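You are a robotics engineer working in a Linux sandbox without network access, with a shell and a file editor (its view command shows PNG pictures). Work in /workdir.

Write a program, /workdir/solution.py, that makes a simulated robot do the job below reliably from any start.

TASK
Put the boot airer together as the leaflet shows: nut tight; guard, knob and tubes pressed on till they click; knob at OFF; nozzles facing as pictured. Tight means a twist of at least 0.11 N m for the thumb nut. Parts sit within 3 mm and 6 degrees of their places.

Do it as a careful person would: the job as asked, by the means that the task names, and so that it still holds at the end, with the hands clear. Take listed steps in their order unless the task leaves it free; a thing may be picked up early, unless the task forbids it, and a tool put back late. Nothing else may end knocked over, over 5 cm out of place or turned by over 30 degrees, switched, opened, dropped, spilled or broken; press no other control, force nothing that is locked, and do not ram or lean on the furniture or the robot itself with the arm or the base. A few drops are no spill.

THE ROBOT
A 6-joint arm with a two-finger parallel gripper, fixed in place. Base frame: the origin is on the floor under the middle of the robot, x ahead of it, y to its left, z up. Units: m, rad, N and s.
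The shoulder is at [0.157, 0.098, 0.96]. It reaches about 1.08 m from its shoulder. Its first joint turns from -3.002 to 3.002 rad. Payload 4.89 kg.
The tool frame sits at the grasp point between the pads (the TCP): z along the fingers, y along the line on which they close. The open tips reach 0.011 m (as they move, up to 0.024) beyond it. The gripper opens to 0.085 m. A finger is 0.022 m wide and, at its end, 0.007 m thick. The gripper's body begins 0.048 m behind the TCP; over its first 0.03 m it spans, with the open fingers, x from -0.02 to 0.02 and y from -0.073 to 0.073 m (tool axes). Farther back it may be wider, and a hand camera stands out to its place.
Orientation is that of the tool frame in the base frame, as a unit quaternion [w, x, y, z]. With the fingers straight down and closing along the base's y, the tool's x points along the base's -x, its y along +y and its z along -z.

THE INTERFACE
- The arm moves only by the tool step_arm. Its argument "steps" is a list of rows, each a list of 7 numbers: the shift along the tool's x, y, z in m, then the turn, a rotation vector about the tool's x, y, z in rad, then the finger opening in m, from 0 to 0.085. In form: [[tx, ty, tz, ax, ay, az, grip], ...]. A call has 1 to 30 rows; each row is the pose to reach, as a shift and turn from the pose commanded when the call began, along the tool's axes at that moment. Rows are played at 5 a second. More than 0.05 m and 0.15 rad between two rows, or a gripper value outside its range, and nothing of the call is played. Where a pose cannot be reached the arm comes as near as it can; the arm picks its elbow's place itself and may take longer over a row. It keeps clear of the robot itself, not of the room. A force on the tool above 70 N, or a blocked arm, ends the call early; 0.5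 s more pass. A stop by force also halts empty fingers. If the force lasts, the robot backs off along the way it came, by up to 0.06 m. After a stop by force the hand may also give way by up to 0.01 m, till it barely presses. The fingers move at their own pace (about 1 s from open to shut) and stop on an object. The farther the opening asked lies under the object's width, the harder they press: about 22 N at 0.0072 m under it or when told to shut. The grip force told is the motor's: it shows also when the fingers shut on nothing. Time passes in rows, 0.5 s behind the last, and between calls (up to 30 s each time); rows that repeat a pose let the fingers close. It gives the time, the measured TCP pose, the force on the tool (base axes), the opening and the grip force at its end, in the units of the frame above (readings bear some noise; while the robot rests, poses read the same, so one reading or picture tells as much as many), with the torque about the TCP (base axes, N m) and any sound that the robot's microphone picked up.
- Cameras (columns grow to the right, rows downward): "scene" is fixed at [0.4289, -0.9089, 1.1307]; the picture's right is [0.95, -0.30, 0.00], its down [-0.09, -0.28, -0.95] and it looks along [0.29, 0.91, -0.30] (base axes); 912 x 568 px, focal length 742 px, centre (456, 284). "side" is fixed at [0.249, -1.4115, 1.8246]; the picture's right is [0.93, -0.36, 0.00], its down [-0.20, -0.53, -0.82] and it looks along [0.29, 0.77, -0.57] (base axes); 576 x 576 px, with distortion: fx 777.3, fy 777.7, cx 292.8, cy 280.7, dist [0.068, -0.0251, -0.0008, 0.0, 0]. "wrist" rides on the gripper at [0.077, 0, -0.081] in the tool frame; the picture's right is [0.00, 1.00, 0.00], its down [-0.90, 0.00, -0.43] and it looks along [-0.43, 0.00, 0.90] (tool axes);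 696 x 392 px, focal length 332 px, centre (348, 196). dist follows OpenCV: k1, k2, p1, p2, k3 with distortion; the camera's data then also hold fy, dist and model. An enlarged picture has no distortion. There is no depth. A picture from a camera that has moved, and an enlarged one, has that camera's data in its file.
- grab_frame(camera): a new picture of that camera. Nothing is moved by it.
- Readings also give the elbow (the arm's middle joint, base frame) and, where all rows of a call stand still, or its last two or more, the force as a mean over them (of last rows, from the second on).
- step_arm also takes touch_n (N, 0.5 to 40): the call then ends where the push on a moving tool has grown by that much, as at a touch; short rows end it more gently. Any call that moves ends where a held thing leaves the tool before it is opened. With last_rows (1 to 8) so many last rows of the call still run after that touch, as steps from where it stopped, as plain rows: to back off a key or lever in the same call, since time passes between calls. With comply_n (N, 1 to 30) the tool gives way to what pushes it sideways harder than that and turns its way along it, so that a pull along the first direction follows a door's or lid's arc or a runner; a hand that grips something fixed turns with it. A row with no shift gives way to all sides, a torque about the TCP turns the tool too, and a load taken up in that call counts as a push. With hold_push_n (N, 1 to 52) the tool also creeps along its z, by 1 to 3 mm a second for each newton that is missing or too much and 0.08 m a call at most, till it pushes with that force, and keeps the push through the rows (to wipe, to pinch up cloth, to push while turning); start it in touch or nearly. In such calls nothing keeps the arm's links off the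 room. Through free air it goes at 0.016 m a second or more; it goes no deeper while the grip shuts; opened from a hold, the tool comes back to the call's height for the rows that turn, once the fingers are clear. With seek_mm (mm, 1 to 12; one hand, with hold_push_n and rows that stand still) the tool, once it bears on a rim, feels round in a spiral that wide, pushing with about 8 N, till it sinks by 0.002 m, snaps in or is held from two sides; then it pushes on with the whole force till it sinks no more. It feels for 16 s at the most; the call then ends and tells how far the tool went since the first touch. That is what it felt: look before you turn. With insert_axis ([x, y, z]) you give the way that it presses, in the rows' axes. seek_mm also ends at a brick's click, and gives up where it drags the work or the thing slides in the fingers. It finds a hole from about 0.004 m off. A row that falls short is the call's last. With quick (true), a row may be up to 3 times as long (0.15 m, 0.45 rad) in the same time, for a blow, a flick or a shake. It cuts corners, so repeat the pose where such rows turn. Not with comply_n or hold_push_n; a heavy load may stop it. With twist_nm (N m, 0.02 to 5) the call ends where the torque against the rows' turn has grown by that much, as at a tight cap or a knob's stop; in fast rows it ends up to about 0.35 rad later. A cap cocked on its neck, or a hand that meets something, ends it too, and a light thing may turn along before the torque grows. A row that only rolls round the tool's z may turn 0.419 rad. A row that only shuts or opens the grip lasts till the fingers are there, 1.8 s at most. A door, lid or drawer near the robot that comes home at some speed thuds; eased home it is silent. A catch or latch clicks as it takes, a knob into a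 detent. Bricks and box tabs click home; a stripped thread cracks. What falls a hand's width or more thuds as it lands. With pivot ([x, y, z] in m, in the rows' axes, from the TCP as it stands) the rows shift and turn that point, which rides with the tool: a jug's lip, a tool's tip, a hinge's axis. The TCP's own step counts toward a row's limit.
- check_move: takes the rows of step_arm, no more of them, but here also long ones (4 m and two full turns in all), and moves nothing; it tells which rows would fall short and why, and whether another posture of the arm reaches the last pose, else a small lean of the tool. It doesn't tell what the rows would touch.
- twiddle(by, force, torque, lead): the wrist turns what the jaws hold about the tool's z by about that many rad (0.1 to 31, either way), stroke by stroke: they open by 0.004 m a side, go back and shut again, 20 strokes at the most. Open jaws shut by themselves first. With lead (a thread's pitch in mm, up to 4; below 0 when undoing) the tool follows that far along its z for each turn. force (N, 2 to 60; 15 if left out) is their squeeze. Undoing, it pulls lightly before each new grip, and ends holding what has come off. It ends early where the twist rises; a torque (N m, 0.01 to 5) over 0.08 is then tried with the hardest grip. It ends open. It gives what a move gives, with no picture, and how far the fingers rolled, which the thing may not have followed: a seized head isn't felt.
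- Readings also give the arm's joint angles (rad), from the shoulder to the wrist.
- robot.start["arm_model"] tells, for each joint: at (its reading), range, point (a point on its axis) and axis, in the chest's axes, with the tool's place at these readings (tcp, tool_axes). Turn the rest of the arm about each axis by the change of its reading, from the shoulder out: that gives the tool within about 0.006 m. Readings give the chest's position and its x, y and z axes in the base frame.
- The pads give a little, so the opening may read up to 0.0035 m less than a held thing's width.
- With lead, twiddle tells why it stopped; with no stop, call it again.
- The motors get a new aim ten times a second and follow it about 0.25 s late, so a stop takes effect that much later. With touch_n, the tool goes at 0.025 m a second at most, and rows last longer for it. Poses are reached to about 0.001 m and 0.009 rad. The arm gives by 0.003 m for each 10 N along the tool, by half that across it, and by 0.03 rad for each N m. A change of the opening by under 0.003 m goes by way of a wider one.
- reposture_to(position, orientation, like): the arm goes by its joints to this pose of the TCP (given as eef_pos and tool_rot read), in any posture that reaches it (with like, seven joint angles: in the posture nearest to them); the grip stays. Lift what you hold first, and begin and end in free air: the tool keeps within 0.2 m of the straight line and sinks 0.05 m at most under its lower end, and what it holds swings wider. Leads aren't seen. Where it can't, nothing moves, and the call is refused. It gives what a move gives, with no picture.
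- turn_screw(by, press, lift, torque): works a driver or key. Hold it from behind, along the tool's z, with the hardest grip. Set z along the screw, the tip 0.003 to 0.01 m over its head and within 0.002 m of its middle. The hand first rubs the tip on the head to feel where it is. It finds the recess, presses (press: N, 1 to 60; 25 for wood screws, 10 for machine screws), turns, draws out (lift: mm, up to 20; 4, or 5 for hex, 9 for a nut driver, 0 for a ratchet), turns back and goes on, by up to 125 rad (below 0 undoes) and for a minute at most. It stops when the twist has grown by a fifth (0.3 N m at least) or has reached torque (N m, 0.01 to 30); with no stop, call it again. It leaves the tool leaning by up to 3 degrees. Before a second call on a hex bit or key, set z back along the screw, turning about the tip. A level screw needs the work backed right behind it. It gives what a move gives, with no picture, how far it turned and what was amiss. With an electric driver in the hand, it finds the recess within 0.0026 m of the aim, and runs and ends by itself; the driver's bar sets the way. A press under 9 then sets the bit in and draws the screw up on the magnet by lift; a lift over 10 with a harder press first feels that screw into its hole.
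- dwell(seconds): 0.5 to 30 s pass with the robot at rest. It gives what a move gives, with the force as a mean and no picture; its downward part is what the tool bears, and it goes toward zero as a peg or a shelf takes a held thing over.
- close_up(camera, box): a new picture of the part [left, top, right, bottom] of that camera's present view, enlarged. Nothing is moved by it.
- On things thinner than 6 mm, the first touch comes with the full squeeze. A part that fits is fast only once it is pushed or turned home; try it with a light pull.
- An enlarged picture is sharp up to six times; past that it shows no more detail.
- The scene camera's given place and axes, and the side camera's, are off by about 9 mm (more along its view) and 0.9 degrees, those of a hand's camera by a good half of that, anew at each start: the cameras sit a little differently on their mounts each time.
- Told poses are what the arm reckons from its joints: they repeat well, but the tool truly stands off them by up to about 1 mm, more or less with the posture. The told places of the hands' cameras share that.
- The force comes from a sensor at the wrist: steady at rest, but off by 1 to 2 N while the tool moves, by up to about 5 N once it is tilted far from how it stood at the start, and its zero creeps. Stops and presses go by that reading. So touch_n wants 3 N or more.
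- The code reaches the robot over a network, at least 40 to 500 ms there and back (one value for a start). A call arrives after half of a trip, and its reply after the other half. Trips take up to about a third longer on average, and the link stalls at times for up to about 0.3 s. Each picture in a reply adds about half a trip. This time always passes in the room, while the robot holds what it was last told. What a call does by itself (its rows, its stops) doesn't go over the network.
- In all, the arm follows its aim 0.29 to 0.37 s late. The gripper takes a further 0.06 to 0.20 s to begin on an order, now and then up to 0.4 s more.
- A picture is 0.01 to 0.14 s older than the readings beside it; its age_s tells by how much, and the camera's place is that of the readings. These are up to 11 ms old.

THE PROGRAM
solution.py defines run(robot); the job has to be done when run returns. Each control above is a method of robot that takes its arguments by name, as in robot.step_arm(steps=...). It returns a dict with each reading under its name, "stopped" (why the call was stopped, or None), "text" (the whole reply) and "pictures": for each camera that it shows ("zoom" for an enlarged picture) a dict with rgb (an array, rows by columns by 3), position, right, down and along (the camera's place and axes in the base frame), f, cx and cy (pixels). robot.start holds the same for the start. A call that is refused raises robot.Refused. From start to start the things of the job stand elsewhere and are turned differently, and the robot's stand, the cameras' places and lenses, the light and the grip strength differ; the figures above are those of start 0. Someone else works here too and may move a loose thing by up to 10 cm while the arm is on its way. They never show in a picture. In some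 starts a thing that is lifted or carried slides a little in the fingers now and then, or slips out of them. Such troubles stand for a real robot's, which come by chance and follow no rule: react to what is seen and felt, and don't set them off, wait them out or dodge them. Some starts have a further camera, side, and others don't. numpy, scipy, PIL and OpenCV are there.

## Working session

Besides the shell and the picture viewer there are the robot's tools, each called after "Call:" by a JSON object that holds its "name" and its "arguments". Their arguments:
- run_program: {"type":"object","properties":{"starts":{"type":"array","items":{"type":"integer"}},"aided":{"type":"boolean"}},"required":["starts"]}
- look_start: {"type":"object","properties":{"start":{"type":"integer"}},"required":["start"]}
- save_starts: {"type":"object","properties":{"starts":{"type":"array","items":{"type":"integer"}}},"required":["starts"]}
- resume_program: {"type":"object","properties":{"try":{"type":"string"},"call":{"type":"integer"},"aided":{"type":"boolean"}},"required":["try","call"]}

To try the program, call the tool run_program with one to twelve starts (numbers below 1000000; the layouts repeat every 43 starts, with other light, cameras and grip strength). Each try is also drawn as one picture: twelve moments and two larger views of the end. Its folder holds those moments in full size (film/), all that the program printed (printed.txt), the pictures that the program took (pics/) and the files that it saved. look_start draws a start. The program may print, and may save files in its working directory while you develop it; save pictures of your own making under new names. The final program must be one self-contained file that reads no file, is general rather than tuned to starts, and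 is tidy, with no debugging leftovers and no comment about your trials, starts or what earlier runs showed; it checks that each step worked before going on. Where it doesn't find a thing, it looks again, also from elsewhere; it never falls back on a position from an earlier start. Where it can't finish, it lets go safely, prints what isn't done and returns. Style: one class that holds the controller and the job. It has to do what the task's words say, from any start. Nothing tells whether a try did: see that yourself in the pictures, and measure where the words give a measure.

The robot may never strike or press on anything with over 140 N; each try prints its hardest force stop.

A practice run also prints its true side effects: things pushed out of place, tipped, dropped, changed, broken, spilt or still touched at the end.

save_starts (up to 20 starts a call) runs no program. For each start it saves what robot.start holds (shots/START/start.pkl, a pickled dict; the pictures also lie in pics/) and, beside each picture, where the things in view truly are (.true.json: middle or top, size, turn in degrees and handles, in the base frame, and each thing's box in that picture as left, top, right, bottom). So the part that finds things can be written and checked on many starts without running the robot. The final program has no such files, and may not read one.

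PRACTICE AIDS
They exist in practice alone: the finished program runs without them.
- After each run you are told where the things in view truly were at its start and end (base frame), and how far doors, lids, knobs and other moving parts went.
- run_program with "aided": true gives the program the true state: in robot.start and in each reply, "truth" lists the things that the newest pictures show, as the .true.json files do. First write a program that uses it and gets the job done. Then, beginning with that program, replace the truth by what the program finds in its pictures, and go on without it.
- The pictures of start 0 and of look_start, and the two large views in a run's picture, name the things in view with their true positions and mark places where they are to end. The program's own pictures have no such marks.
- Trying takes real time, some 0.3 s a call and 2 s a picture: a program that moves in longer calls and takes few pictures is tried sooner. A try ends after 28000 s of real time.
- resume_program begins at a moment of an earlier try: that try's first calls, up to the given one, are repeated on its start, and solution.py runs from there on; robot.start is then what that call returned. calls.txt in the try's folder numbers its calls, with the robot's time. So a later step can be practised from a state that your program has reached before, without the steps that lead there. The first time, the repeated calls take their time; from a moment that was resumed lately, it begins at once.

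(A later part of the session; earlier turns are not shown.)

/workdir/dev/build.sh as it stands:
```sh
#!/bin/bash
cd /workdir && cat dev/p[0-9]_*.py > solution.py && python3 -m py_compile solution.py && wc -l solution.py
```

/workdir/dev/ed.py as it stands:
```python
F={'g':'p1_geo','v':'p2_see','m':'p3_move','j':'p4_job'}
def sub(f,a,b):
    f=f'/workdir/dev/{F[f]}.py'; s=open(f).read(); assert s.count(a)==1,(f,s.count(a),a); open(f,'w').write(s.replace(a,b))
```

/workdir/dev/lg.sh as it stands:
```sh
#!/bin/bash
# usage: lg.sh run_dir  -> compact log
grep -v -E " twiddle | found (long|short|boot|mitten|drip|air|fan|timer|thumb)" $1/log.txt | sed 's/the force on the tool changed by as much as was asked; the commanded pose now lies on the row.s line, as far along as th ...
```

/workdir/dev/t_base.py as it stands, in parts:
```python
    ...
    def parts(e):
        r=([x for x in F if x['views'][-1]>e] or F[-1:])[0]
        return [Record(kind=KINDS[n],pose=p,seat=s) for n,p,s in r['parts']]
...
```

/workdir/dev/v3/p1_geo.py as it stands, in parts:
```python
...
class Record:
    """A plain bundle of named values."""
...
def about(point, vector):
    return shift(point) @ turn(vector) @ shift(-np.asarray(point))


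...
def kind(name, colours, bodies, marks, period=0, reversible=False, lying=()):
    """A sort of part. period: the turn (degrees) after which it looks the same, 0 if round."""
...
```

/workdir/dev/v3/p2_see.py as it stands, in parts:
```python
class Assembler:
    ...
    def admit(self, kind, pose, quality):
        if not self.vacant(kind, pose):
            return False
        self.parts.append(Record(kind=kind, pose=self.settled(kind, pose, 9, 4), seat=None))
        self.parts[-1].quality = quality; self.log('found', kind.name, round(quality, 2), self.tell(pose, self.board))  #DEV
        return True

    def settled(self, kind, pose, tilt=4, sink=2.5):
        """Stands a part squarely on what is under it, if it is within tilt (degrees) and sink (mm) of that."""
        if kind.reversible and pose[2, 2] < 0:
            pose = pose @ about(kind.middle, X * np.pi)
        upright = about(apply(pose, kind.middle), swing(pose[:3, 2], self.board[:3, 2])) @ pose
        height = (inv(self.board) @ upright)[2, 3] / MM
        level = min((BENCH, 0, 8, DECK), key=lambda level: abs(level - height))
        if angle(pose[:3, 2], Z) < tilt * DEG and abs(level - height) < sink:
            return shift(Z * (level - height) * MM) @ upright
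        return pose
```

Call:
{"name": "run_program", "arguments": {"starts": [1,45,5,8,57,46,47,54,55,58,59,60]}}

```text
start 1: the program ran to its end; ended at 1278 s after 643 calls; force stops 0; side effects: none; picture: runs/020_start1/film.png
truly, at the start (base frame, m): heater base middle [0.624, 0.045, 0.793], turned -89.0 degrees; fan wheel middle [0.42, 0.214, 0.759], turned 102.0 degrees; air filter middle [0.43, -0.067, 0.758], turned -84.0 degrees; seal ring middle [0.407, 0.351, 0.761], turned -89.0 degrees; boot nozzle middle [0.572, 0.489, 0.779], turned 73.0 degrees; drip collar middle [0.62, 0.321, 0.758], turned 125.0 degrees; seal ring middle [0.417, -0.269, 0.761], turned -89.0 degrees; boot nozzle middle [0.396, -0.14, 0.779], turned 86.0 degrees; drip collar middle [0.497, -0.17, 0.758], turned 121.0 degrees; seal ring middle [0.408, 0.276, 0.761], turned -89.0 degrees; mitten nozzle middle [0.589, 0.238, 0.789], turned -174.0 degrees; seal ring middle [0.416, -0.194, 0.761], turned -89.0 degrees; mitten nozzle middle [0.552, -0.343, 0.789], turned -44.0 degrees; thumb nut middle [0.609, 0.418, 0.755], turned -68.0 degrees; fan guard middle [0.378, 0.028, 0.775], turned 67.0 degrees; timer knob middle [0.355, -0.066, 0.755], turned -144.0 degrees
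truly, at the end (base frame, m): heater base middle [0.624, 0.045, 0.793], turned -89.0 degrees; fan wheel middle [0.584, 0.084, 0.819], turned 136.0 degrees; air filter middle [0.584, 0.085, 0.855], turned -114.0 degrees; seal ring middle [0.602, 0.173, 0.807], turned -119.0 degrees; boot nozzle middle [0.659, 0.107, 0.946], turned -89.0 degrees; drip collar middle [0.675, -0.017, 0.818], turned 44.0 degrees; seal ring middle [0.672, 0.108, 0.807], turned -89.0 degrees; boot nozzle middle [0.661, -0.017, 0.946], turned -89.0 degrees; drip collar middle [0.673, 0.107, 0.818], turned 110.0 degrees; seal ring middle [0.606, -0.084, 0.807], turned 1.0 degrees; mitten nozzle middle [0.606, -0.083, 0.911], turned 91.0 degrees; seal ring middle [0.675, -0.017, 0.807], turned -28.0 degrees; mitten nozzle middle [0.602, 0.173, 0.911], turned -89.0 degrees; thumb nut middle [0.583, 0.084, 0.834], turned -14.0 degrees; fan guard middle [0.583, 0.084, 0.829], turned 63.0 degrees; timer knob middle [0.579, -0.008, 0.813], turned -89.0 degrees
Trying again: no way was found to take the short tube.
Trying again: no way was found to take the short tube.
Trying again: no way was found to take the short tube.
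Trying again: no way was found to take the short tube.
Trying again: no way was found to take the short tube.
Trying again: no way was found to take the short tube.
The boot airer is assembled.

start 45: the program ran to its end; ended at 1028 s after 433 calls; force stops 0; side effects: none; picture: runs/020_start45/film.png
truly, at the start (base frame, m): heater base middle [0.625, -0.015, 0.793], turned -90.0 degrees; fan wheel middle [0.591, 0.202, 0.759], turned 43.0 degrees; air filter middle [0.367, 0.034, 0.758], turned 23.0 degrees; seal ring middle [0.413, 0.295, 0.761], turned -90.0 degrees; boot nozzle middle [0.391, 0.419, 0.779], turned -175.0 degrees; drip collar middle [0.509, 0.465, 0.748], turned 164.0 degrees; seal ring middle [0.413, -0.325, 0.761], turned -90.0 degrees; boot nozzle middle [0.452, -0.085, 0.779], turned -86.0 degrees; drip collar middle [0.506, -0.436, 0.758], turned -45.0 degrees; seal ring middle [0.413, 0.22, 0.761], turned -90.0 degrees; mitten nozzle middle [0.799, 0.279, 0.755], turned 67.0 degrees; seal ring middle [0.413, -0.25, 0.761], turned -90.0 degrees; mitten nozzle middle [0.414, -0.176, 0.789], turned 109.0 degrees; thumb nut middle [0.583, 0.275, 0.755], turned 33.0 degrees; fan guard middle [0.457, 0.122, 0.775], turned -172.0 degrees; timer knob middle [0.375, -0.03, 0.759], turned 93.0 degrees
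truly, at the end (base frame, m): heater base middle [0.625, -0.015, 0.793], turned -90.0 degrees; fan wheel middle [0.584, 0.025, 0.819], turned 90.0 degrees; air filter middle [0.585, 0.026, 0.855], turned 28.0 degrees; seal ring middle [0.675, 0.047, 0.807], turned -89.0 degrees; boot nozzle middle [0.661, -0.076, 0.946], turned -90.0 degrees; drip collar middle [0.675, -0.077, 0.818], turned 84.0 degrees; seal ring middle [0.605, 0.113, 0.807], turned -90.0 degrees; boot nozzle middle [0.661, 0.048, 0.946], turned -90.0 degrees; drip collar middle [0.675, 0.048, 0.818], turned -45.0 degrees; seal ring middle [0.675, -0.076, 0.807], turned -91.0 degrees; mitten nozzle middle [0.604, 0.114, 0.911], turned -90.0 degrees; seal ring middle [0.604, -0.142, 0.807], turned -151.0 degrees; mitten nozzle middle [0.605, -0.142, 0.911], turned -90.0 degrees; thumb nut middle [0.585, 0.025, 0.834], turned 40.0 degrees; fan guard middle [0.585, 0.025, 0.829], turned -172.0 degrees; timer knob middle [0.579, -0.067, 0.813], turned -90.0 degrees
Trying again: the long tube slipped from the fingers.
The boot airer is assembled.

start 5: the program ran to its end; ended at 1113 s after 529 calls; force stops 0; side effects: none; picture: runs/020_start5/film.png
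truly, at the start (base frame, m): heater base middle [0.625, -0.015, 0.793], turned -90.0 degrees; fan wheel middle [0.628, 0.309, 0.759], turned 84.0 degrees; air filter middle [0.417, -0.08, 0.758], turned 163.0 degrees; seal ring middle [0.413, 0.295, 0.761], turned -90.0 degrees; boot nozzle middle [0.55, 0.191, 0.779], turned 111.0 degrees; drip collar middle [0.378, 0.406, 0.758], turned -12.0 degrees; seal ring middle [0.413, -0.325, 0.761], turned -90.0 degrees; boot nozzle middle [0.72, -0.239, 0.779], turned -8.0 degrees; drip collar middle [0.546, -0.438, 0.758], turned -13.0 degrees; seal ring middle [0.413, 0.22, 0.761], turned -90.0 degrees; mitten nozzle middle [0.719, 0.215, 0.789], turned -91.0 degrees; seal ring middle [0.413, -0.25, 0.761], turned -90.0 degrees; mitten nozzle middle [0.496, -0.254, 0.789], turned -113.0 degrees; thumb nut middle [0.49, 0.246, 0.755], turned 163.0 degrees; fan guard middle [0.48, 0.044, 0.775], turned -172.0 degrees; timer knob middle [0.375, -0.192, 0.759], turned 9.0 degrees
truly, at the end (base frame, m): heater base middle [0.625, -0.015, 0.793], turned -90.0 degrees; fan wheel middle [0.584, 0.025, 0.819], turned 90.0 degrees; air filter middle [0.586, 0.025, 0.855], turned 163.0 degrees; seal ring middle [0.675, -0.077, 0.807], turned -86.0 degrees; boot nozzle middle [0.661, -0.077, 0.946], turned -90.0 degrees; drip collar middle [0.675, 0.047, 0.818], turned -14.0 degrees; seal ring middle [0.674, 0.048, 0.807], turned -90.0 degrees; boot nozzle middle [0.661, 0.047, 0.946], turned -90.0 degrees; drip collar middle [0.675, -0.077, 0.818], turned -17.0 degrees; seal ring middle [0.604, -0.143, 0.807], turned -149.0 degrees; mitten nozzle middle [0.605, -0.143, 0.911], turned 90.0 degrees; seal ring middle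 [0.604, 0.114, 0.807], turned -90.0 degrees; mitten nozzle middle [0.605, 0.113, 0.911], turned 90.0 degrees; thumb nut middle [0.585, 0.025, 0.834], turned 164.0 degrees; fan guard middle [0.585, 0.025, 0.829], turned -173.0 degrees; timer knob middle [0.579, -0.067, 0.813], turned -90.0 degrees
Trying again: the timer knob would not go on.
The boot airer is assembled.

start 8: the program ran to its end; ended at 792 s after 418 calls; force stops 0; side effects: none; picture: runs/020_start8/film.png
truly, at the start (base frame, m): heater base middle [0.826, 0.195, 0.793], turned -91.0 degrees; fan wheel middle [0.681, 0.332, 0.759], turned -91.0 degrees; air filter middle [0.688, 0.201, 0.758], turned -66.0 degrees; seal ring middle [0.618, 0.508, 0.761], turned -91.0 degrees; boot nozzle middle [0.877, 0.589, 0.779], turned -105.0 degrees; drip collar middle [0.646, 0.684, 0.748], turned 47.0 degrees; seal ring middle [0.61, -0.112, 0.761], turned -91.0 degrees; boot nozzle middle [0.675, -0.002, 0.779], turned 170.0 degrees; drip collar middle [0.692, -0.194, 0.758], turned -177.0 degrees; seal ring middle [0.617, 0.433, 0.761], turned -91.0 degrees; mitten nozzle middle [0.811, 0.446, 0.789], turned -36.0 degrees; seal ring middle [0.611, -0.037, 0.761], turned -91.0 degrees; mitten nozzle middle [0.793, -0.226, 0.789], turned -19.0 degrees; thumb nut middle [0.605, 0.373, 0.755], turned 83.0 degrees; fan guard middle [0.57, 0.274, 0.775], turned -60.0 degrees; timer knob middle [0.912, -0.051, 0.759], turned 109.0 degrees
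truly, at the end (base frame, m): heater base middle [0.826, 0.196, 0.793], turned -91.0 degrees; fan wheel middle [0.787, 0.236, 0.819], turned -90.0 degrees; air filter middle [0.788, 0.236, 0.855], turned -66.0 degrees; seal ring middle [0.875, 0.133, 0.807], turned -92.0 degrees; boot nozzle middle [0.861, 0.133, 0.946], turned -91.0 degrees; drip collar middle [0.875, 0.133, 0.818], turned -19.0 degrees; seal ring middle [0.804, 0.068, 0.807], turned -91.0 degrees; boot nozzle middle [0.863, 0.257, 0.946], turned -90.0 degrees; drip collar middle [0.878, 0.256, 0.818], turned -175.0 degrees; seal ring middle [0.877, 0.257, 0.807], turned -92.0 degrees; mitten nozzle middle [0.805, 0.068, 0.911], turned 89.0 degrees; seal ring middle [0.808, 0.325, 0.807], turned -90.0 degrees; mitten nozzle middle [0.808, 0.324, 0.911], turned 89.0 degrees; thumb nut middle [0.787, 0.236, 0.834], turned 90.0 degrees; fan guard middle [0.787, 0.236, 0.829], turned -60.0 degrees; timer knob middle [0.779, 0.144, 0.813], turned -90.0 degrees
The boot airer is assembled.

start 57: the program ran to its end; ended at 1004 s after 470 calls; force stops 0; side effects: none; picture: runs/020_start57/film.png
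truly, at the start (base frame, m): heater base middle [0.675, 0.085, 0.793], turned -90.0 degrees; fan wheel middle [0.528, 0.22, 0.759], turned -90.0 degrees; air filter middle [0.525, 0.03, 0.758], turned 100.0 degrees; seal ring middle [0.463, 0.395, 0.761], turned -90.0 degrees; boot nozzle middle [0.722, 0.416, 0.779], turned 4.0 degrees; drip collar middle [0.578, 0.519, 0.758], turned 81.0 degrees; seal ring middle [0.463, -0.225, 0.761], turned -90.0 degrees; boot nozzle middle [0.7, -0.148, 0.779], turned 81.0 degrees; drip collar middle [0.528, -0.372, 0.756], turned -104.0 degrees; seal ring middle [0.463, 0.32, 0.761], turned -90.0 degrees; mitten nozzle middle [0.495, 0.472, 0.789], turned 168.0 degrees; seal ring middle [0.463, -0.15, 0.761], turned -90.0 degrees; mitten nozzle middle [0.462, 0.042, 0.789], turned -87.0 degrees; thumb nut middle [0.532, -0.07, 0.755], turned 66.0 degrees; fan guard middle [0.458, 0.117, 0.775], turned 171.0 degrees; timer knob middle [0.548, -0.253, 0.759], turned -34.0 degrees
truly, at the end (base frame, m): heater base middle [0.675, 0.085, 0.793], turned -90.0 degrees; fan wheel middle [0.634, 0.125, 0.819], turned -90.0 degrees; air filter middle [0.635, 0.125, 0.855], turned 100.0 degrees; seal ring middle [0.724, 0.147, 0.807], turned -88.0 degrees; boot nozzle middle [0.711, 0.147, 0.946], turned -90.0 degrees; drip collar middle [0.725, 0.147, 0.818], turned 78.0 degrees; seal ring middle [0.654, -0.042, 0.807], turned -89.0 degrees; boot nozzle middle [0.71, 0.023, 0.946], turned -90.0 degrees; drip collar middle [0.724, 0.023, 0.818], turned 163.0 degrees; seal ring middle [0.655, 0.213, 0.807], turned -120.0 degrees; mitten nozzle middle [0.655, 0.213, 0.911], turned 90.0 degrees; seal ring middle [0.724, 0.023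, 0.807], turned -60.0 degrees; mitten nozzle middle [0.655, -0.043, 0.911], turned -90.0 degrees; thumb nut middle [0.635, 0.125, 0.834], turned 76.0 degrees; fan guard middle [0.635, 0.125, 0.829], turned -144.0 degrees; timer knob middle [0.629, 0.033, 0.813], turned -90.0 degrees
Trying again: the seal ring was missed.
Trying again: the seal ring is not where it was.
Trying again: the seal ring is not where it was.
The boot airer is assembled.

start 46: the program ran to its end; ended at 860 s after 378 calls; force stops 0; side effects: none; picture: runs/020_start46/film.png
truly, at the start (base frame, m): heater base middle [0.784, 0.144, 0.793], turned -90.0 degrees; fan wheel middle [0.585, 0.31, 0.759], turned -83.0 degrees; air filter middle [0.646, -0.036, 0.758], turned 41.0 degrees; seal ring middle [0.569, 0.452, 0.761], turned -90.0 degrees; boot nozzle middle [0.727, 0.512, 0.779], turned -22.0 degrees; drip collar middle [0.64, 0.62, 0.753], turned 37.0 degrees; seal ring middle [0.574, -0.168, 0.761], turned -90.0 degrees; boot nozzle middle [0.704, -0.301, 0.779], turned 9.0 degrees; drip collar middle [0.546, -0.252, 0.758], turned -69.0 degrees; seal ring middle [0.57, 0.377, 0.761], turned -90.0 degrees; mitten nozzle middle [0.755, 0.352, 0.789], turned -167.0 degrees; seal ring middle [0.573, -0.093, 0.761], turned -90.0 degrees; mitten nozzle middle [0.863, -0.22, 0.789], turned -18.0 degrees; thumb nut middle [0.541, 0.534, 0.755], turned 146.0 degrees; fan guard middle [0.556, 0.226, 0.775], turned 112.0 degrees; timer knob middle [0.535, 0.044, 0.759], turned -9.0 degrees
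truly, at the end (base frame, m): heater base middle [0.783, 0.144, 0.793], turned -90.0 degrees; fan wheel middle [0.743, 0.184, 0.819], turned -135.0 degrees; air filter middle [0.744, 0.184, 0.855], turned 41.0 degrees; seal ring middle [0.833, 0.082, 0.807], turned -89.0 degrees; boot nozzle middle [0.819, 0.206, 0.946], turned -89.0 degrees; drip collar middle [0.834, 0.082, 0.818], turned -59.0 degrees; seal ring middle [0.764, 0.016, 0.807], turned -148.0 degrees; boot nozzle middle [0.82, 0.083, 0.946], turned -90.0 degrees; drip collar middle [0.834, 0.205, 0.818], turned -69.0 degrees; seal ring middle [0.833, 0.207, 0.807], turned -90.0 degrees; mitten nozzle middle [0.765, 0.016, 0.911], turned 90.0 degrees; seal ring middle [0.763, 0.272, 0.807], turned -89.0 degrees; mitten nozzle middle [0.763, 0.272, 0.911], turned -89.0 degrees; thumb nut middle [0.743, 0.184, 0.834], turned 147.0 degrees; fan guard middle [0.743, 0.184, 0.829], turned 112.0 degrees; timer knob middle [0.738, 0.092, 0.813], turned -89.0 degrees
The boot airer is assembled.

start 47: the program ran to its end; ended at 1144 s after 605 calls; force stops 0; side effects: none; picture: runs/020_start47/film.png
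truly, at the start (base frame, m): heater base middle [0.734, 0.107, 0.793], turned -90.0 degrees; fan wheel middle [0.558, 0.045, 0.759], turned -169.0 degrees; air filter middle [0.479, 0.033, 0.758], turned -66.0 degrees; seal ring middle [0.52, 0.415, 0.761], turned -90.0 degrees; boot nozzle middle [0.668, 0.451, 0.779], turned -18.0 degrees; drip collar middle [0.536, 0.577, 0.754], turned 55.0 degrees; seal ring middle [0.525, -0.205, 0.761], turned -90.0 degrees; boot nozzle middle [0.664, -0.226, 0.779], turned -113.0 degrees; drip collar middle [0.548, -0.31, 0.758], turned -166.0 degrees; seal ring middle [0.52, 0.34, 0.761], turned -90.0 degrees; mitten nozzle middle [0.485, 0.465, 0.789], turned 0.0 degrees; seal ring middle [0.524, -0.13, 0.761], turned -90.0 degrees; mitten nozzle middle [0.755, -0.102, 0.789], turned 90.0 degrees; thumb nut middle [0.486, 0.285, 0.755], turned 88.0 degrees; fan guard middle [0.49, 0.179, 0.775], turned 20.0 degrees; timer knob middle [0.566, 0.118, 0.759], turned 67.0 degrees
truly, at the end (base frame, m): heater base middle [0.734, 0.107, 0.793], turned -90.0 degrees; fan wheel middle [0.694, 0.147, 0.819], turned -180.0 degrees; air filter middle [0.694, 0.147, 0.855], turned -67.0 degrees; seal ring middle [0.715, -0.021, 0.807], turned -60.0 degrees; boot nozzle middle [0.771, 0.045, 0.946], turned -90.0 degrees; drip collar middle [0.785, 0.045, 0.818], turned 140.0 degrees; seal ring middle [0.784, 0.045, 0.807], turned -89.0 degrees; boot nozzle middle [0.77, 0.168, 0.946], turned -89.0 degrees; drip collar middle [0.784, 0.169, 0.818], turned 170.0 degrees; seal ring middle [0.784, 0.169, 0.807], turned -90.0 degrees; mitten nozzle middle [0.713, 0.234, 0.911], turned -89.0 degrees; seal ring middle [0.712,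 0.235, 0.807], turned -89.0 degrees; mitten nozzle middle [0.715, -0.022, 0.911], turned -89.0 degrees; thumb nut middle [0.694, 0.147, 0.834], turned 91.0 degrees; fan guard middle [0.694, 0.147, 0.829], turned 20.0 degrees; timer knob middle [0.688, 0.054, 0.813], turned -89.0 degrees
Trying again: a move ended early (stopped in row 11: the held thing left the tool; the commanded pose is now the measured one).
Trying again: no way was found to take the long tube.
Trying again: no way was found to take the long tube.
Trying again: no way was found to take the long tube.
Trying again: no way was found to take the long tube.
Trying again: the drip collar is not where it was.
The boot airer is assembled.

start 54: the program ran to its end; ended at 870 s after 404 calls; force stops 0; side effects: none; picture: runs/020_start54/film.png
truly, at the start (base frame, m): heater base middle [0.686, 0.039, 0.793], turned -90.0 degrees; fan wheel middle [0.54, 0.175, 0.759], turned -90.0 degrees; air filter middle [0.47, 0.02, 0.758], turned 102.0 degrees; seal ring middle [0.476, 0.35, 0.761], turned -90.0 degrees; boot nozzle middle [0.729, 0.424, 0.779], turned 34.0 degrees; drip collar middle [0.482, 0.466, 0.758], turned -73.0 degrees; seal ring middle [0.473, -0.27, 0.761], turned -90.0 degrees; boot nozzle middle [0.824, -0.253, 0.769], turned 132.0 degrees; drip collar middle [0.43, -0.343, 0.758], turned -102.0 degrees; seal ring middle [0.475, 0.275, 0.761], turned -90.0 degrees; mitten nozzle middle [0.589, 0.331, 0.789], turned -113.0 degrees; seal ring middle [0.474, -0.195, 0.761], turned -90.0 degrees; mitten nozzle middle [0.639, -0.276, 0.789], turned -169.0 degrees; thumb nut middle [0.553, 0.258, 0.755], turned -149.0 degrees; fan guard middle [0.546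, 0.045, 0.775], turned 89.0 degrees; timer knob middle [0.432, 0.092, 0.759], turned 27.0 degrees
truly, at the end (base frame, m): heater base middle [0.686, 0.039, 0.793], turned -90.0 degrees; fan wheel middle [0.646, 0.079, 0.819], turned -90.0 degrees; air filter middle [0.646, 0.08, 0.855], turned 101.0 degrees; seal ring middle [0.735, -0.022, 0.807], turned -91.0 degrees; boot nozzle middle [0.723, 0.101, 0.946], turned -90.0 degrees; drip collar middle [0.736, -0.023, 0.818], turned -78.0 degrees; seal ring middle [0.667, 0.168, 0.807], turned -91.0 degrees; boot nozzle middle [0.722, -0.022, 0.946], turned -91.0 degrees; drip collar middle [0.736, 0.1, 0.818], turned -109.0 degrees; seal ring middle [0.737, 0.102, 0.807], turned -91.0 degrees; mitten nozzle middle [0.666, -0.088, 0.911], turned -90.0 degrees; seal ring middle [0.665, -0.088, 0.807], turned -91.0 degrees; mitten nozzle middle [0.667, 0.168, 0.911], turned -90.0 degrees; thumb nut middle [0.646, 0.08, 0.834], turned -152.0 degrees; fan guard middle [0.646, 0.08, 0.829], turned 88.0 degrees; timer knob middle [0.64, -0.012, 0.813], turned -90.0 degrees
The boot airer is assembled.

start 55: the program ran to its end; ended at 886 s after 379 calls; force stops 0; side effects: none; picture: runs/020_start55/film.png
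truly, at the start (base frame, m): heater base middle [0.776, 0.032, 0.793], turned -89.0 degrees; fan wheel middle [0.627, 0.164, 0.759], turned -89.0 degrees; air filter middle [0.549, -0.067, 0.758], turned 169.0 degrees; seal ring middle [0.558, 0.338, 0.761], turned -89.0 degrees; boot nozzle middle [0.711, 0.322, 0.779], turned -133.0 degrees; drip collar middle [0.818, 0.437, 0.758], turned 18.0 degrees; seal ring middle [0.571, -0.282, 0.761], turned -89.0 degrees; boot nozzle middle [0.879, -0.284, 0.779], turned 158.0 degrees; drip collar middle [0.775, -0.179, 0.758], turned 101.0 degrees; seal ring middle [0.56, 0.263, 0.761], turned -89.0 degrees; mitten nozzle middle [0.618, 0.25, 0.789], turned -4.0 degrees; seal ring middle [0.569, -0.207, 0.761], turned -89.0 degrees; mitten nozzle middle [0.806, -0.389, 0.789], turned 128.0 degrees; thumb nut middle [0.529, 0.444, 0.755], turned 1.0 degrees; fan guard middle [0.603, 0.068, 0.775], turned 12.0 degrees; timer knob middle [0.693, -0.37, 0.759], turned -15.0 degrees
truly, at the end (base frame, m): heater base middle [0.777, 0.032, 0.793], turned -89.0 degrees; fan wheel middle [0.735, 0.072, 0.819], turned -44.0 degrees; air filter middle [0.736, 0.072, 0.855], turned 169.0 degrees; seal ring middle [0.827, -0.029, 0.807], turned -89.0 degrees; boot nozzle middle [0.812, 0.095, 0.946], turned -89.0 degrees; drip collar middle [0.825, 0.096, 0.818], turned 13.0 degrees; seal ring middle [0.759, -0.096, 0.807], turned -116.0 degrees; boot nozzle middle [0.814, -0.029, 0.946], turned -89.0 degrees; drip collar middle [0.828, -0.029, 0.818], turned -8.0 degrees; seal ring middle [0.825, 0.096, 0.807], turned -89.0 degrees; mitten nozzle middle [0.754, 0.16, 0.911], turned -90.0 degrees; seal ring middle [0.753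, 0.16, 0.807], turned -89.0 degrees; mitten nozzle middle [0.759, -0.096, 0.911], turned 91.0 degrees; thumb nut middle [0.736, 0.072, 0.834], turned 8.0 degrees; fan guard middle [0.736, 0.072, 0.829], turned 12.0 degrees; timer knob middle [0.732, -0.021, 0.813], turned -88.0 degrees
The boot airer is assembled.

start 58: the program ran to its end; ended at 797 s after 389 calls; force stops 0; side effects: none; picture: runs/020_start58/film.png
truly, at the start (base frame, m): heater base middle [0.725, 0.035, 0.793], turned -90.0 degrees; fan wheel middle [0.509, 0.462, 0.759], turned 139.0 degrees; air filter middle [0.475, -0.001, 0.758], turned -145.0 degrees; seal ring middle [0.513, 0.345, 0.761], turned -90.0 degrees; boot nozzle middle [0.635, 0.245, 0.779], turned 118.0 degrees; drip collar middle [0.709, 0.437, 0.758], turned -137.0 degrees; seal ring middle [0.513, -0.275, 0.761], turned -90.0 degrees; boot nozzle middle [0.47, -0.402, 0.779], turned -23.0 degrees; drip collar middle [0.607, -0.445, 0.748], turned -154.0 degrees; seal ring middle [0.513, 0.27, 0.761], turned -90.0 degrees; mitten nozzle middle [0.82, 0.381, 0.789], turned -125.0 degrees; seal ring middle [0.513, -0.2, 0.761], turned -90.0 degrees; mitten nozzle middle [0.667, -0.333, 0.789], turned -115.0 degrees; thumb nut middle [0.486, 0.124, 0.755], turned 99.0 degrees; fan guard middle [0.562, -0.094, 0.775], turned -78.0 degrees; timer knob middle [0.481, 0.175, 0.759], turned 54.0 degrees
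truly, at the end (base frame, m): heater base middle [0.725, 0.036, 0.793], turned -90.0 degrees; fan wheel middle [0.685, 0.076, 0.819], turned 135.0 degrees; air filter middle [0.685, 0.076, 0.855], turned -145.0 degrees; seal ring middle [0.775, 0.098, 0.807], turned -92.0 degrees; boot nozzle middle [0.761, -0.027, 0.946], turned -90.0 degrees; drip collar middle [0.774, 0.097, 0.818], turned -132.0 degrees; seal ring middle [0.705, 0.163, 0.807], turned -89.0 degrees; boot nozzle middle [0.761, 0.097, 0.946], turned -90.0 degrees; drip collar middle [0.774, -0.027, 0.818], turned 130.0 degrees; seal ring middle [0.774, -0.026, 0.807], turned -90.0 degrees; mitten nozzle middle [0.705, 0.163, 0.911], turned 89.0 degrees; seal ring middle [0.705, -0.092, 0.807], turned -90.0 degrees; mitten nozzle middle [0.705, -0.093, 0.911], turned 90.0 degrees; thumb nut middle [0.685, 0.076, 0.834], turned 140.0 degrees; fan guard middle [0.685, 0.076, 0.829], turned -79.0 degrees; timer knob middle [0.679, -0.016, 0.813], turned -89.0 degrees
The boot airer is assembled.

start 59: the program ran to its end; ended at 885 s after 459 calls; force stops 0; side effects: none; picture: runs/020_start59/film.png
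truly, at the start (base frame, m): heater base middle [0.675, 0.137, 0.793], turned -91.0 degrees; fan wheel middle [0.53, 0.274, 0.759], turned -91.0 degrees; air filter middle [0.433, -0.237, 0.758], turned 118.0 degrees; seal ring middle [0.469, 0.451, 0.761], turned -91.0 degrees; boot nozzle middle [0.583, 0.586, 0.779], turned 128.0 degrees; drip collar middle [0.446, 0.29, 0.758], turned -26.0 degrees; seal ring middle [0.457, -0.169, 0.761], turned -91.0 degrees; boot nozzle middle [0.448, -0.021, 0.779], turned -61.0 degrees; drip collar middle [0.68, -0.283, 0.758], turned -44.0 degrees; seal ring middle [0.467, 0.376, 0.761], turned -91.0 degrees; mitten nozzle middle [0.725, 0.497, 0.789], turned -9.0 degrees; seal ring middle [0.458, -0.094, 0.761], turned -91.0 degrees; mitten nozzle middle [0.621, -0.086, 0.789], turned 59.0 degrees; thumb nut middle [0.435, 0.198, 0.755], turned 95.0 degrees; fan guard middle [0.499, 0.195, 0.775], turned -91.0 degrees; timer knob middle [0.552, -0.309, 0.759], turned 22.0 degrees
truly, at the end (base frame, m): heater base middle [0.674, 0.137, 0.793], turned -91.0 degrees; fan wheel middle [0.635, 0.177, 0.819], turned -136.0 degrees; air filter middle [0.636, 0.178, 0.855], turned 118.0 degrees; seal ring middle [0.657, 0.266, 0.807], turned -91.0 degrees; boot nozzle middle [0.709, 0.074, 0.946], turned -92.0 degrees; drip collar middle [0.723, 0.074, 0.818], turned -30.0 degrees; seal ring middle [0.725, 0.197, 0.807], turned -93.0 degrees; boot nozzle middle [0.712, 0.198, 0.946], turned -91.0 degrees; drip collar middle [0.726, 0.198, 0.818], turned -48.0 degrees; seal ring middle [0.724, 0.073, 0.807], turned -92.0 degrees; mitten nozzle middle [0.657, 0.266, 0.911], turned 88.0 degrees; seal ring middle [0.652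, 0.01, 0.807], turned -61.0 degrees; mitten nozzle middle [0.652, 0.01, 0.911], turned 88.0 degrees; thumb nut middle [0.635, 0.178, 0.834], turned 117.0 degrees; fan guard middle [0.635, 0.178, 0.829], turned -74.0 degrees; timer knob middle [0.627, 0.086, 0.813], turned -91.0 degrees
Trying again: the fan guard is not where it was.
The boot airer is assembled.

start 60: the program ran to its end; ended at 745 s after 368 calls; force stops 0; side effects: none; picture: runs/020_start60/film.png
truly, at the start (base frame, m): heater base middle [0.675, 0.085, 0.793], turned -90.0 degrees; fan wheel middle [0.481, 0.225, 0.759], turned 175.0 degrees; air filter middle [0.435, 0.006, 0.758], turned -149.0 degrees; seal ring middle [0.463, 0.395, 0.761], turned -90.0 degrees; boot nozzle middle [0.668, 0.379, 0.779], turned -20.0 degrees; drip collar middle [0.436, 0.47, 0.758], turned -126.0 degrees; seal ring middle [0.463, -0.225, 0.761], turned -90.0 degrees; boot nozzle middle [0.642, -0.194, 0.779], turned 92.0 degrees; drip collar middle [0.544, -0.332, 0.758], turned 14.0 degrees; seal ring middle [0.463, 0.32, 0.761], turned -90.0 degrees; mitten nozzle middle [0.758, 0.312, 0.789], turned 51.0 degrees; seal ring middle [0.463, -0.15, 0.761], turned -90.0 degrees; mitten nozzle middle [0.71, -0.294, 0.789], turned 54.0 degrees; thumb nut middle [0.416, 0.119, 0.755], turned 142.0 degrees; fan guard middle [0.515, 0.108, 0.775], turned 121.0 degrees; timer knob middle [0.437, -0.281, 0.759], turned -125.0 degrees
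truly, at the end (base frame, m): heater base middle [0.675, 0.085, 0.793], turned -90.0 degrees; fan wheel middle [0.635, 0.125, 0.819], turned -180.0 degrees; air filter middle [0.635, 0.125, 0.855], turned -149.0 degrees; seal ring middle [0.725, 0.023, 0.807], turned -90.0 degrees; boot nozzle middle [0.711, 0.147, 0.946], turned -90.0 degrees; drip collar middle [0.726, 0.024, 0.818], turned -132.0 degrees; seal ring middle [0.725, 0.147, 0.807], turned -89.0 degrees; boot nozzle middle [0.711, 0.024, 0.946], turned -90.0 degrees; drip collar middle [0.725, 0.147, 0.818], turned 17.0 degrees; seal ring middle [0.655, -0.043, 0.807], turned -151.0 degrees; mitten nozzle middle [0.655, 0.213, 0.911], turned -92.0 degrees; seal ring middle [0.655, 0.213, 0.807], turned -89.0 degrees; mitten nozzle middle [0.655, -0.042, 0.911], turned -90.0 degrees; thumb nut middle [0.635, 0.125, 0.834], turned 143.0 degrees; fan guard middle [0.635, 0.125, 0.829], turned 121.0 degrees; timer knob middle [0.629, 0.033, 0.813], turned -91.0 degrees
The boot airer is assembled.
```

```bash
cd /workdir; bash dev/lg.sh runs/020_start1 | grep -n -m1 "plan short" ; grep -E "short tube|inspect|SETB" runs/020_start1/log.txt | awk '/plan short/{f=1} f' | cut -c1-150 | head -42; echo;  grep -E "long tube|inspect|SETB" runs/020_start47/log.txt | awk '/plan long/{f=1} f' | cut -c1-150 | head -34
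```

```text
118:536 #69 plan short tube 6.8 (0, 0.0, 70, 46) ((-20, 128), 30)
536 #69 plan short tube 6.8 (0, 0.0, 70, 46) ((-20, 128), 30)
540 #70   inspect 0.71 [-1.7 -1.0 -0.4 | -0.8 0.7 0.0] [207.4 306.7 4.6 | 2.1 -89.0 2.2]
540 #70 plan short tube 6.8 (0, 0.0, 70, 46) ((-20, 128), 30)
542 #71   inspect 0.73 [0.2 0.1 -0.3 | 0.3 -1.1 -0.0] [207.7 306.8 4.8 | 2.4 -90.1 2.4]
542 #71 plan short tube 6.8 (0, 0.0, 70, 46) ((-20, 128), 30)
545 #72   inspect 0.73 [0.1 0.1 0.1 | 0.0 0.0 -0.0] [207.7 306.9 4.9 | 2.4 -90.0 2.4]
545 #72 plan short tube 6.8 (0, 0.0, 70, 46) ((-20, 128), 30)
548 #73   inspect 0.74 [0.0 0.1 -0.0 | 0.0 -0.0 -0.0] [207.7 307.0 4.9 | 2.4 -90.0 2.4]
548 #73 plan short tube 6.8 (0, 0.0, 70, 46) ((-20, 128), 30)
551 #74   inspect 0.74 [-0.1 -0.1 -0.1 | 0.0 -0.1 -0.0] [207.8 306.9 4.9 | 2.4 -90.1 2.4]
551 #74 SETBACK no way was found to take the short tube
588 #84 found short tube 0.94 [-8.5 -377.3 -0.2 | 0.1 -0.4 0.0]
588 #84 found short tube 0.85 [127.1 302.7 6.3 | 67.8 72.0 71.7]
588 #84 plan short tube 7.7 (0, 0.0, 70, 46) ((-20, 128), 30)
607 #85   inspect 0.71 [-1.4 -1.0 -0.2 | -0.7 0.8 0.0] [207.2 306.5 4.5 | 2.1 -88.9 2.2]
607 #85 plan short tube 7.7 (0, 0.0, 70, 46) ((-20, 128), 30)
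610 #86   inspect 0.73 [0.5 0.2 -0.4 | 0.4 -1.0 -0.0] [207.6 306.8 5.0 | 2.4 -90.0 2.4]
610 #86 plan short tube 7.1 (0, 0.0, 70, 46) ((-20, 128), 30)
612 #87   inspect 0.73 [0.1 0.1 0.0 | 0.0 -0.0 0.0] [207.6 306.8 5.1 | 2.4 -90.0 2.4]
612 #87 plan short tube 7.1 (0, 0.0, 70, 46) ((-20, 128), 30)
615 #88   inspect 0.74 [-0.0 -0.0 -0.0 | 0.0 -0.0 -0.0] [207.6 306.8 5.0 | 2.4 -90.0 2.4]
615 #88 plan short tube 7.1 (0, 0.0, 70, 46) ((-20, 128), 30)
618 #89   inspect 0.74 [-0.0 0.0 -0.0 | -0.0 -0.0 -0.0] [207.6 306.8 5.0 | 2.4 -90.0 2.4]
618 #89 SETBACK no way was found to take the short tube
658 #99 found short tube 0.94 [-8.7 -377.3 0.1 | 0.1 -0.4 0.0]
658 #99 found short tube 0.86 [127.1 302.7 6.5 | 67.9 72.2 71.6]
658 #99 plan short tube 8.2 (0, 0.0, 70, 46) ((-20, 128), 30)
676 #100   inspect 0.72 [-1.1 -0.9 -0.1 | -0.7 0.7 0.0] [207.1 306.6 4.7 | 2.1 -88.9 2.2]
676 #100 plan short tube 8.2 (0, 0.0, 70, 46) ((-20, 128), 30)
678 #101   inspect 0.74 [-0.0 -0.1 -0.7 | 0.3 -1.2 -0.0] [207.8 306.6 4.7 | 2.4 -90.1 2.4]
678 #101 plan short tube 8.5 (0, 0.0, 70, 46) ((-20, 128), 30)
681 #102   inspect 0.74 [0.1 0.1 0.1 | 0.0 0.0 -0.0] [207.7 306.7 4.8 | 2.4 -90.1 2.4]
681 #102 plan short tube 7.9 (0, 0.0, 70, 46) ((-20, 128), 30)
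684 #103   inspect 0.74 [0.0 0.0 0.0 | 0.0 -0.0 -0.0] [207.7 306.8 4.8 | 2.4 -90.1 2.4]
684 #103 plan short tube 7.8 (0, 0.0, 70, 46) ((-20, 128), 30)
687 #104   inspect 0.75 [0.0 0.0 0.0 | 0.0 0.0 -0.0] [207.6 306.8 4.9 | 2.4 -90.1 2.4]
687 #104 SETBACK no way was found to take the short tube
723 #114 found short tube 0.93 [-8.3 -377.6 -0.7 | 0.0 -0.4 0.0]
723 #114 found short tube 0.87 [127.0 302.8 6.2 | 68.0 72.2 71.5]
723 #114 plan short tube 8.4 (1, 0.0, 70, 46) ((-20, 128), 30)
742 #115   inspect 0.72 [-1.1 -1.1 -0.5 | -0.6 0.3 -0.0] [207.4 306.6 4.3 | 2.2 -89.1 2.2]
742 #115 plan short tube 8.4 (1, 0.0, 70, 46) ((-20, 128), 30)

597 #87 plan long tube 7.4 (0, 0.0, 60, 46) ((50, 62), 300)
607 #88   inspect 0.82 [2.6 1.7 -0.6 | 0.5 -0.9 -0.0] [-82.4 -467.9 8.9 | 69.4 -70.9 67.6]
607 #88 plan long tube 7.5 (0, 0.0, 60, 46) ((50, 62), 300)
610 #89   inspect 0.82 [-3.1 -1.5 -1.1 | -0.5 1.0 0.0] [-80.9 -466.8 5.8 | 68.3 -70.4 67.7]
610 #89 plan long tube 7.4 (0, 0.0, 60, 46) ((50, 62), 300)
612 #90   inspect 0.82 [0.0 -0.0 0.1 | -0.0 0.1 0.0] [-80.8 -466.9 5.9 | 68.3 -70.3 67.7]
612 #90 plan long tube 7.4 (0, 0.0, 60, 46) ((50, 62), 300)
615 #91   inspect 0.83 [-0.0 0.0 0.1 | -0.0 0.0 0.0] [-80.9 -467.0 5.8 | 68.2 -70.3 67.8]
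615 #91 plan long tube 7.4 (0, 0.0, 60, 46) ((50, 62), 300)
617 #92   inspect 0.83 [-0.1 -0.1 0.0 | -0.0 0.0 0.0] [-80.8 -467.0 5.7 | 68.2 -70.3 67.8]
617 #92 SETBACK no way was found to take the long tube
646 #102 found long tube 0.95 [61.0 396.8 0.3 | 0.1 -0.1 0.0]
646 #102 found long tube 0.93 [-80.7 -468.5 7.0 | 90.3 -1.5 -1.5]
646 #102 plan long tube 7.7 (0, 0.0, 60, 46) ((50, 62), 300)
662 #103   inspect 0.79 [2.3 1.8 -0.4 | 0.6 -1.1 -0.0] [-82.5 -468.1 9.2 | 69.4 -70.9 67.6]
662 #103 plan long tube 7.9 (0, 0.0, 50, 46) ((50, -62), 300)
665 #104   inspect 0.85 [-3.0 -1.5 -0.8 | -0.5 1.1 0.0] [-80.9 -467.2 6.2 | 68.3 -70.3 67.8]
665 #104 plan long tube 7.7 (0, 0.0, 50, 46) ((50, -62), 300)
667 #105   inspect 0.85 [-0.2 -0.1 -0.1 | -0.0 0.0 0.0] [-80.8 -467.1 6.0 | 68.2 -70.3 67.7]
667 #105 plan long tube 7.6 (0, 0.0, 50, 46) ((50, -62), 300)
670 #106   inspect 0.84 [0.0 0.0 0.1 | -0.0 0.0 -0.0] [-80.8 -467.2 6.1 | 68.2 -70.3 67.8]
670 #106 plan long tube 7.5 (0, 0.0, 50, 46) ((50, -62), 300)
672 #107   inspect 0.85 [-0.0 -0.0 0.2 | -0.0 0.0 0.0] [-80.8 -467.4 6.0 | 68.2 -70.3 67.8]
672 #107 SETBACK no way was found to take the long tube
701 #117 found long tube 0.96 [61.1 396.7 -0.3 | 0.0 -0.1 0.0]
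701 #117 found long tube 0.92 [-80.9 -468.8 6.2 | 90.5 -1.4 -1.4]
701 #117 plan long tube 8.0 (0, 0.0, 60, 46) ((50, 62), 300)
715 #118   inspect 0.8 [1.7 1.2 -1.0 | 0.5 -0.7 -0.0] [-82.0 -467.8 8.0 | 69.2 -70.7 67.7]
715 #118 plan long tube 7.6 (0, 0.0, 50, 46) ((50, -62), 300)
717 #119   inspect 0.82 [-2.3 -1.2 -0.5 | -0.4 0.8 0.0] [-80.9 -467.3 5.7 | 68.3 -70.3 67.8]
717 #119 plan long tube 7.9 (0, 0.0, 50, 46) ((50, -62), 300)
719 #120   inspect 0.85 [0.1 0.0 0.4 | -0.0 0.1 0.0] [-80.9 -467.6 5.8 | 68.2 -70.2 67.8]
719 #120 plan long tube 7.5 (0, 0.0, 60, 46) ((50, 62), 300)
721 #121   inspect 0.84 [0.0 -0.0 -0.1 | 0.0 -0.0 0.0] [-80.9 -467.5 5.8 | 68.2 -70.2 67.8]
```

```bash
cd /workdir; python3 - <<'EOF'
exec(open('/workdir/dev/ed.py').read())
c='''        if kind.reversible and pose[2, 2] < 0:
            pose = pose @ about(kind.middle, X * np.pi)
'''
sub('v',c,'')
sub('v','''        self.parts.append(Record(kind=kind, pose=self.settled''',c+'''        self.parts.append(Record(kind=kind, pose=self.settled''')
EOF
bash dev/build.sh; bash dev/lg.sh runs/020_start5 | awk '/plan timer/{f=1} /plan air/{f=0} f' | grep -v touch | cut -c1-150 | (head -16; echo ...; tail -22); echo;  bash dev/lg.sh runs/020_start57 | grep -B7 -A4 SETB | cut -c1-150
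```

```text
1585 solution.py
326 #28 plan timer knob 0.8 (0, 326.25, 0, 48) ((-46, -52), 0)
331 #29   inspect 0.84 [0.6 -0.3 -0.8 | -0.5 -0.1 -0.7] [-249.5 -176.5 -0.8 | -0.2 -0.5 98.5]
331 #29 plan timer knob 0.8 (0, 326.25, 0, 48) ((-46, -52), 0)
333 #30   inspect 0.83 [0.0 0.3 -0.3 | -0.2 -0.3 0.2] [-249.9 -176.5 -0.3 | 0.1 -0.4 98.7]
339 #30   grip [0.4 -0.2 -0.6 | 0.0 0.2 -0.4] 0.0332 28.8 [0.1, 0.0, 0.9]
346 #31   hold 0.86 [-0.7 0.3 1.5 | -0.0 -0.7 0.8] 0.0332
352 #31   lower 5 True [-45.7 -52.1 61.9 | 0.1 -0.1 0.1] 0.0332
353 #32   hold 0.87 [-0.0 -0.3 0.2 | 0.1 -0.1 0.2] 0.0332
359 #32   lower 5 True [-44.9 -52.3 61.9 | -0.1 0.1 -0.1] 0.0332
360 #33   hold 0.87 [-0.1 0.5 -0.0 | 0.1 0.2 -0.1] 0.0332
366 #33   lower 5 True [-46.2 -51.4 62.3 | -0.0 0.1 0.0] 0.0332
367 #34   hold 0.86 [0.1 -0.4 0.2 | -0.0 -0.0 0.1] 0.0332
372 #34   lower 5 True [-46.0 -52.6 61.5 | 0.3 0.0 0.4] 0.0332
374 #35   hold 0.85 [-0.3 0.3 -0.1 | -0.1 -0.1 0.1] 0.0332
379 #35   lower 5 True [-44.5 -52.5 61.9 | -0.0 0.2 -0.1] 0.0332
381 #36   hold 0.86 [-0.0 -0.6 -0.4 | -0.0 -0.0 -0.1] 0.0332
...

358 #37   seated 0.92 [-0.3 -0.2 0.1 | 0.0 0.4 0.0]
358 #37 plan seal ring 0.2 (0, 30.0, 0, 20) ((-20, -128), 330)
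365 #38   inspect 0.97 [0.2 0.2 -0.5 | -0.3 0.1 -0.0] [-211.8 309.3 7.5 | -0.3 0.1 -0.0]
365 #38 plan seal ring 0.2 (0, 30.0, 0, 20) ((-20, -128), 330)
367 #39   inspect 0.94 [-0.2 0.0 -0.2 | -0.3 0.4 0.0] [-212.0 309.4 7.8 | -0.3 0.4 -0.0]
372 #39     stopped in row 2: the held thing left the tool None [-0.2, -0.6, 0.6]
372 #39   grip [0.1 0.4 -0.3 | 0.0 -0.3 0.0] 0.0035 0.1 [-0.2, -0.6, 0.6]
375 #39 SETBACK the seal ring was missed
408 #49 base 0.56 [-0.3 -0.1 0.0 | 0.0 0.0 -0.0]
408 #49 found seal ring 0.93 [-207.3 303.4 7.4 | 15.9 14.4 0.2]
408 #49 found seal ring 0.92 [-212.1 -309.5 8.4 | 1.5 1.5 -0.0]
408 #49 found seal ring 0.91 [-211.9 -234.6 8.4 | 2.3 -0.4 -0.0]
--
514 #65 plan seal ring 4.3 (2, 315.0, 10, 53) aside
516 #66   inspect 0.96 [0.0 0.1 0.2 | 0.4 0.2 -0.0] [-207.0 303.2 6.5 | 24.4 -12.7 130.2]
522 #66   grip [-0.1 -0.2 0.0 | -0.0 -0.1 0.4] 0.0383 39.1 [-0.1, -1.4, 0.9]
523 #66     stopped in row 4: the held thing left the tool None [1.5, -3.9, 4.9]
532 #66     stopped in row 13: touch None [-0.6, -1.0, 1.9]
535 #66 plan seal ring 0.4 (0, 0.0, 0, 20) ((50, 62), 0)
540 #67   inspect 0.06 [-0.4 0.7 0.2 | 2.0 0.8 0.1] [-170.4 1.1 1.2 | 1.9 0.9 0.1]
540 #67 SETBACK the seal ring is not where it was
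571 #77 base 0.56 [-0.4 -0.1 0.0 | 0.0 0.0 -0.0]
571 #77 found seal ring 0.91 [-209.0 303.4 7.8 | 19.2 12.1 -0.1]
571 #77 plan seal ring 4.0 (2, 315.0, 10, 53) aside
594 #78   inspect 1.0 [-0.6 -0.5 -0.9 | -1.7 -0.8 0.1] [-208.4 303.5 6.7 | 24.0 -15.6 120.0]
594 #78 plan seal ring 4.0 (2, 315.0, 10, 53) aside
596 #79   inspect 0.98 [0.0 0.0 0.1 | 0.1 -0.1 -0.0] [-208.4 303.5 6.8 | 24.1 -15.6 120.0]
601 #79   grip [0.3 -0.0 0.4 | -0.2 0.2 0.2] 0.0383 38.6 [1.1, -0.9, -0.2]
604 #79     stopped in row 8: the held thing left the tool None [0.1, -1.4, 0.1]
612 #79     stopped in row 13: touch None [0.7, -1.5, 1.9]
615 #79 plan seal ring 0.2 (0, 30.0, 0, 20) ((50, 62), 330)
618 #80   inspect 0.07 [1.1 -0.2 1.0 | 5.0 -2.6 -0.0] [-169.4 0.3 2.0 | 4.9 -2.6 -0.0]
618 #80 SETBACK the seal ring is not where it was
649 #90 base 0.56 [0.1 0.1 0.0 | 0.0 0.0 -0.0]
649 #90 found seal ring 0.87 [-205.4 306.4 7.7 | 7.8 22.3 -0.2]
649 #90 plan seal ring 2.6 (1, 210.0, -10, 53) aside
673 #91   inspect 0.96 [-0.9 -0.4 -0.9 | 0.1 0.7 -0.0] [-204.8 306.6 6.5 | 31.9 -5.3 157.8]
```

```bash
cd /workdir; bash dev/lg.sh runs/020_start45 | grep -B8 -A14 SETB | cut -c1-170; bash dev/lg.sh runs/020_start47 | grep -m1 -B8 -A14 SETB | cut -c1-170
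```

```text
630 #69   lower 5 True [49.8 -61.9 58.8 | 0.1 0.1 0.4] 0.0315
634 #70   seated 0.86 [-0.3 0.2 -2.0 | -0.0 0.3 -0.0]
634 #70 plan long tube 0.0 (0, 0.0, 0, 46) ((50, 62), 0)
638 #71   inspect 0.72 [-2.2 2.3 0.0 | 0.7 0.9 -0.0] [82.9 229.1 0.0 | 0.7 0.9 -0.0]
638 #71 plan long tube 0.0 (0, 0.0, 0, 46) ((50, 62), 0)
642 #72   inspect 0.74 [1.0 -1.4 -1.2 | 0.1 0.1 0.0] [84.9 226.9 -1.2 | 0.1 0.1 -0.0]
649 #72   grip [-0.1 0.2 -0.4 | 0.2 -0.0 -0.4] 0.032 29.6 [1.3, 0.1, 0.0]
653 #72     stopped in row 8: the held thing left the tool None [1.7, -0.2, -0.6]
653 #72 SETBACK the long tube slipped from the fingers
692 #82 base 0.54 [-0.3 0.3 0.0 | 0.0 0.0 -0.0]
692 #82 plan long tube 0.1 (0, 0.0, 0, 46) ((50, 62), 0)
715 #83   inspect 0.64 [-1.0 0.9 1.6 | 0.0 0.0 0.0] [84.1 227.6 1.6 | 0.0 0.0 0.0]
715 #83 plan long tube 0.1 (0, 0.0, 0, 46) ((50, 62), 0)
718 #84   inspect 0.77 [0.4 -0.5 -0.7 | 0.1 0.1 0.0] [84.5 227.1 -0.7 | 0.1 0.1 0.0]
725 #84   grip [0.1 -0.2 -0.0 | -0.3 0.3 -0.1] 0.0313 28.8 [1.9, -0.3, -0.2]
731 #85   hold 0.79 [-0.8 -0.1 1.7 | 0.1 0.2 -0.0] 0.0313
737 #85     stopped in row 10: touch snap [0.6, 0.6, -0.6]
737 #85   lower 5 True [49.7 62.2 58.5 | -0.1 0.0 0.1] 0.0313
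741 #86   seated 0.88 [-0.1 0.0 -2.1 | 0.0 0.3 0.0]
741 #86 plan drip collar 0.4 (0, 75.0, 0, 72) ((50, -62), 285)
747 #87   inspect 0.83 [-0.6 -0.4 0.9 | 0.1 0.0 0.0] [-116.3 479.3 -9.1 | 0.1 0.0 0.0]
747 #87 plan drip collar 0.4 (0, 75.0, 0, 72) ((50, -62), 285)
750 #88   inspect 0.86 [0.5 0.2 -0.0 | 0.3 -0.3 -0.0] [-115.8 479.5 -10.0 | 0.3 -0.3 0.0]
512 #69   lower 5 True [-20.1 -127.7 58.2 | 0.1 0.2 0.4] 0.0321
515 #70   seated 0.85 [-0.1 0.0 -2.4 | 0.0 0.3 0.0]
515 #70 plan short tube 0.0 (0, 0.0, 0, 46) ((-20, 128), 0)
518 #71   inspect 0.86 [-0.4 0.4 1.4 | -0.0 -0.1 0.0] [104.4 -320.5 1.4 | -0.0 -0.1 0.0]
518 #71 plan short tube 0.0 (0, 0.0, 0, 46) ((-20, 128), 0)
519 #72   inspect 0.85 [0.3 -0.4 -0.1 | 0.1 -0.1 -0.0] [104.6 -320.9 -0.1 | 0.1 -0.1 0.0]
525 #72   grip [-0.4 0.4 -0.4 | 0.3 -0.2 -0.1] 0.0321 22.1 [0.3, -0.3, 0.6]
530 #72     stopped in row 11: the held thing left the tool thud [-0.3, 2.1, 0.5]
530 #72 SETBACK a move ended early (stopped in row 11: the held thing left the tool)
558 #82 base 0.51 [-0.0 0.2 0.0 | 0.0 0.0 -0.0]
558 #82 plan short tube 9.3 (0, 0.0, 70, 46) ((-20, 128), 300)
572 #83   inspect 0.91 [0.4 0.1 1.5 | -0.6 1.1 0.0] [187.0 -257.7 6.7 | -1.1 -88.4 -1.1]
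572 #83 plan short tube 9.3 (0, 0.0, 70, 46) ((-20, 128), 300)
574 #84   inspect 0.9 [-0.8 -0.4 -1.4 | 0.6 -1.4 -0.0] [188.4 -258.2 5.9 | -0.7 -89.8 -0.6]
574 #84 plan short tube 9.1 (0, 0.0, 70, 46) ((-20, 128), 300)
576 #85   inspect 0.9 [0.0 0.1 0.1 | 0.1 0.0 -0.0] [188.4 -258.1 5.9 | -0.6 -89.8 -0.6]
582 #85   grip [0.4 0.3 0.3 | -0.2 -0.2 0.1] 0.0324 22.8 [-0.1, 0.0, 1.7]
589 #86   hold 0.7 [-1.9 -0.4 0.0 | 0.1 -0.6 0.2] 0.0324
594 #86     stopped in row 10: touch snap [-1.3, -4.5, -3.3]
594 #86   lower 5 True [-21.2 128.0 59.1 | -0.2 0.2 -59.8] 0.0324
597 #87   seated 0.8 [0.3 -0.7 1.6 | -0.1 0.5 -0.0]
597 #87 plan long tube 7.4 (0, 0.0, 60, 46) ((50, 62), 300)
607 #88   inspect 0.82 [2.6 1.7 -0.6 | 0.5 -0.9 -0.0] [-82.4 -467.9 8.9 | 69.4 -70.9 67.6]
```

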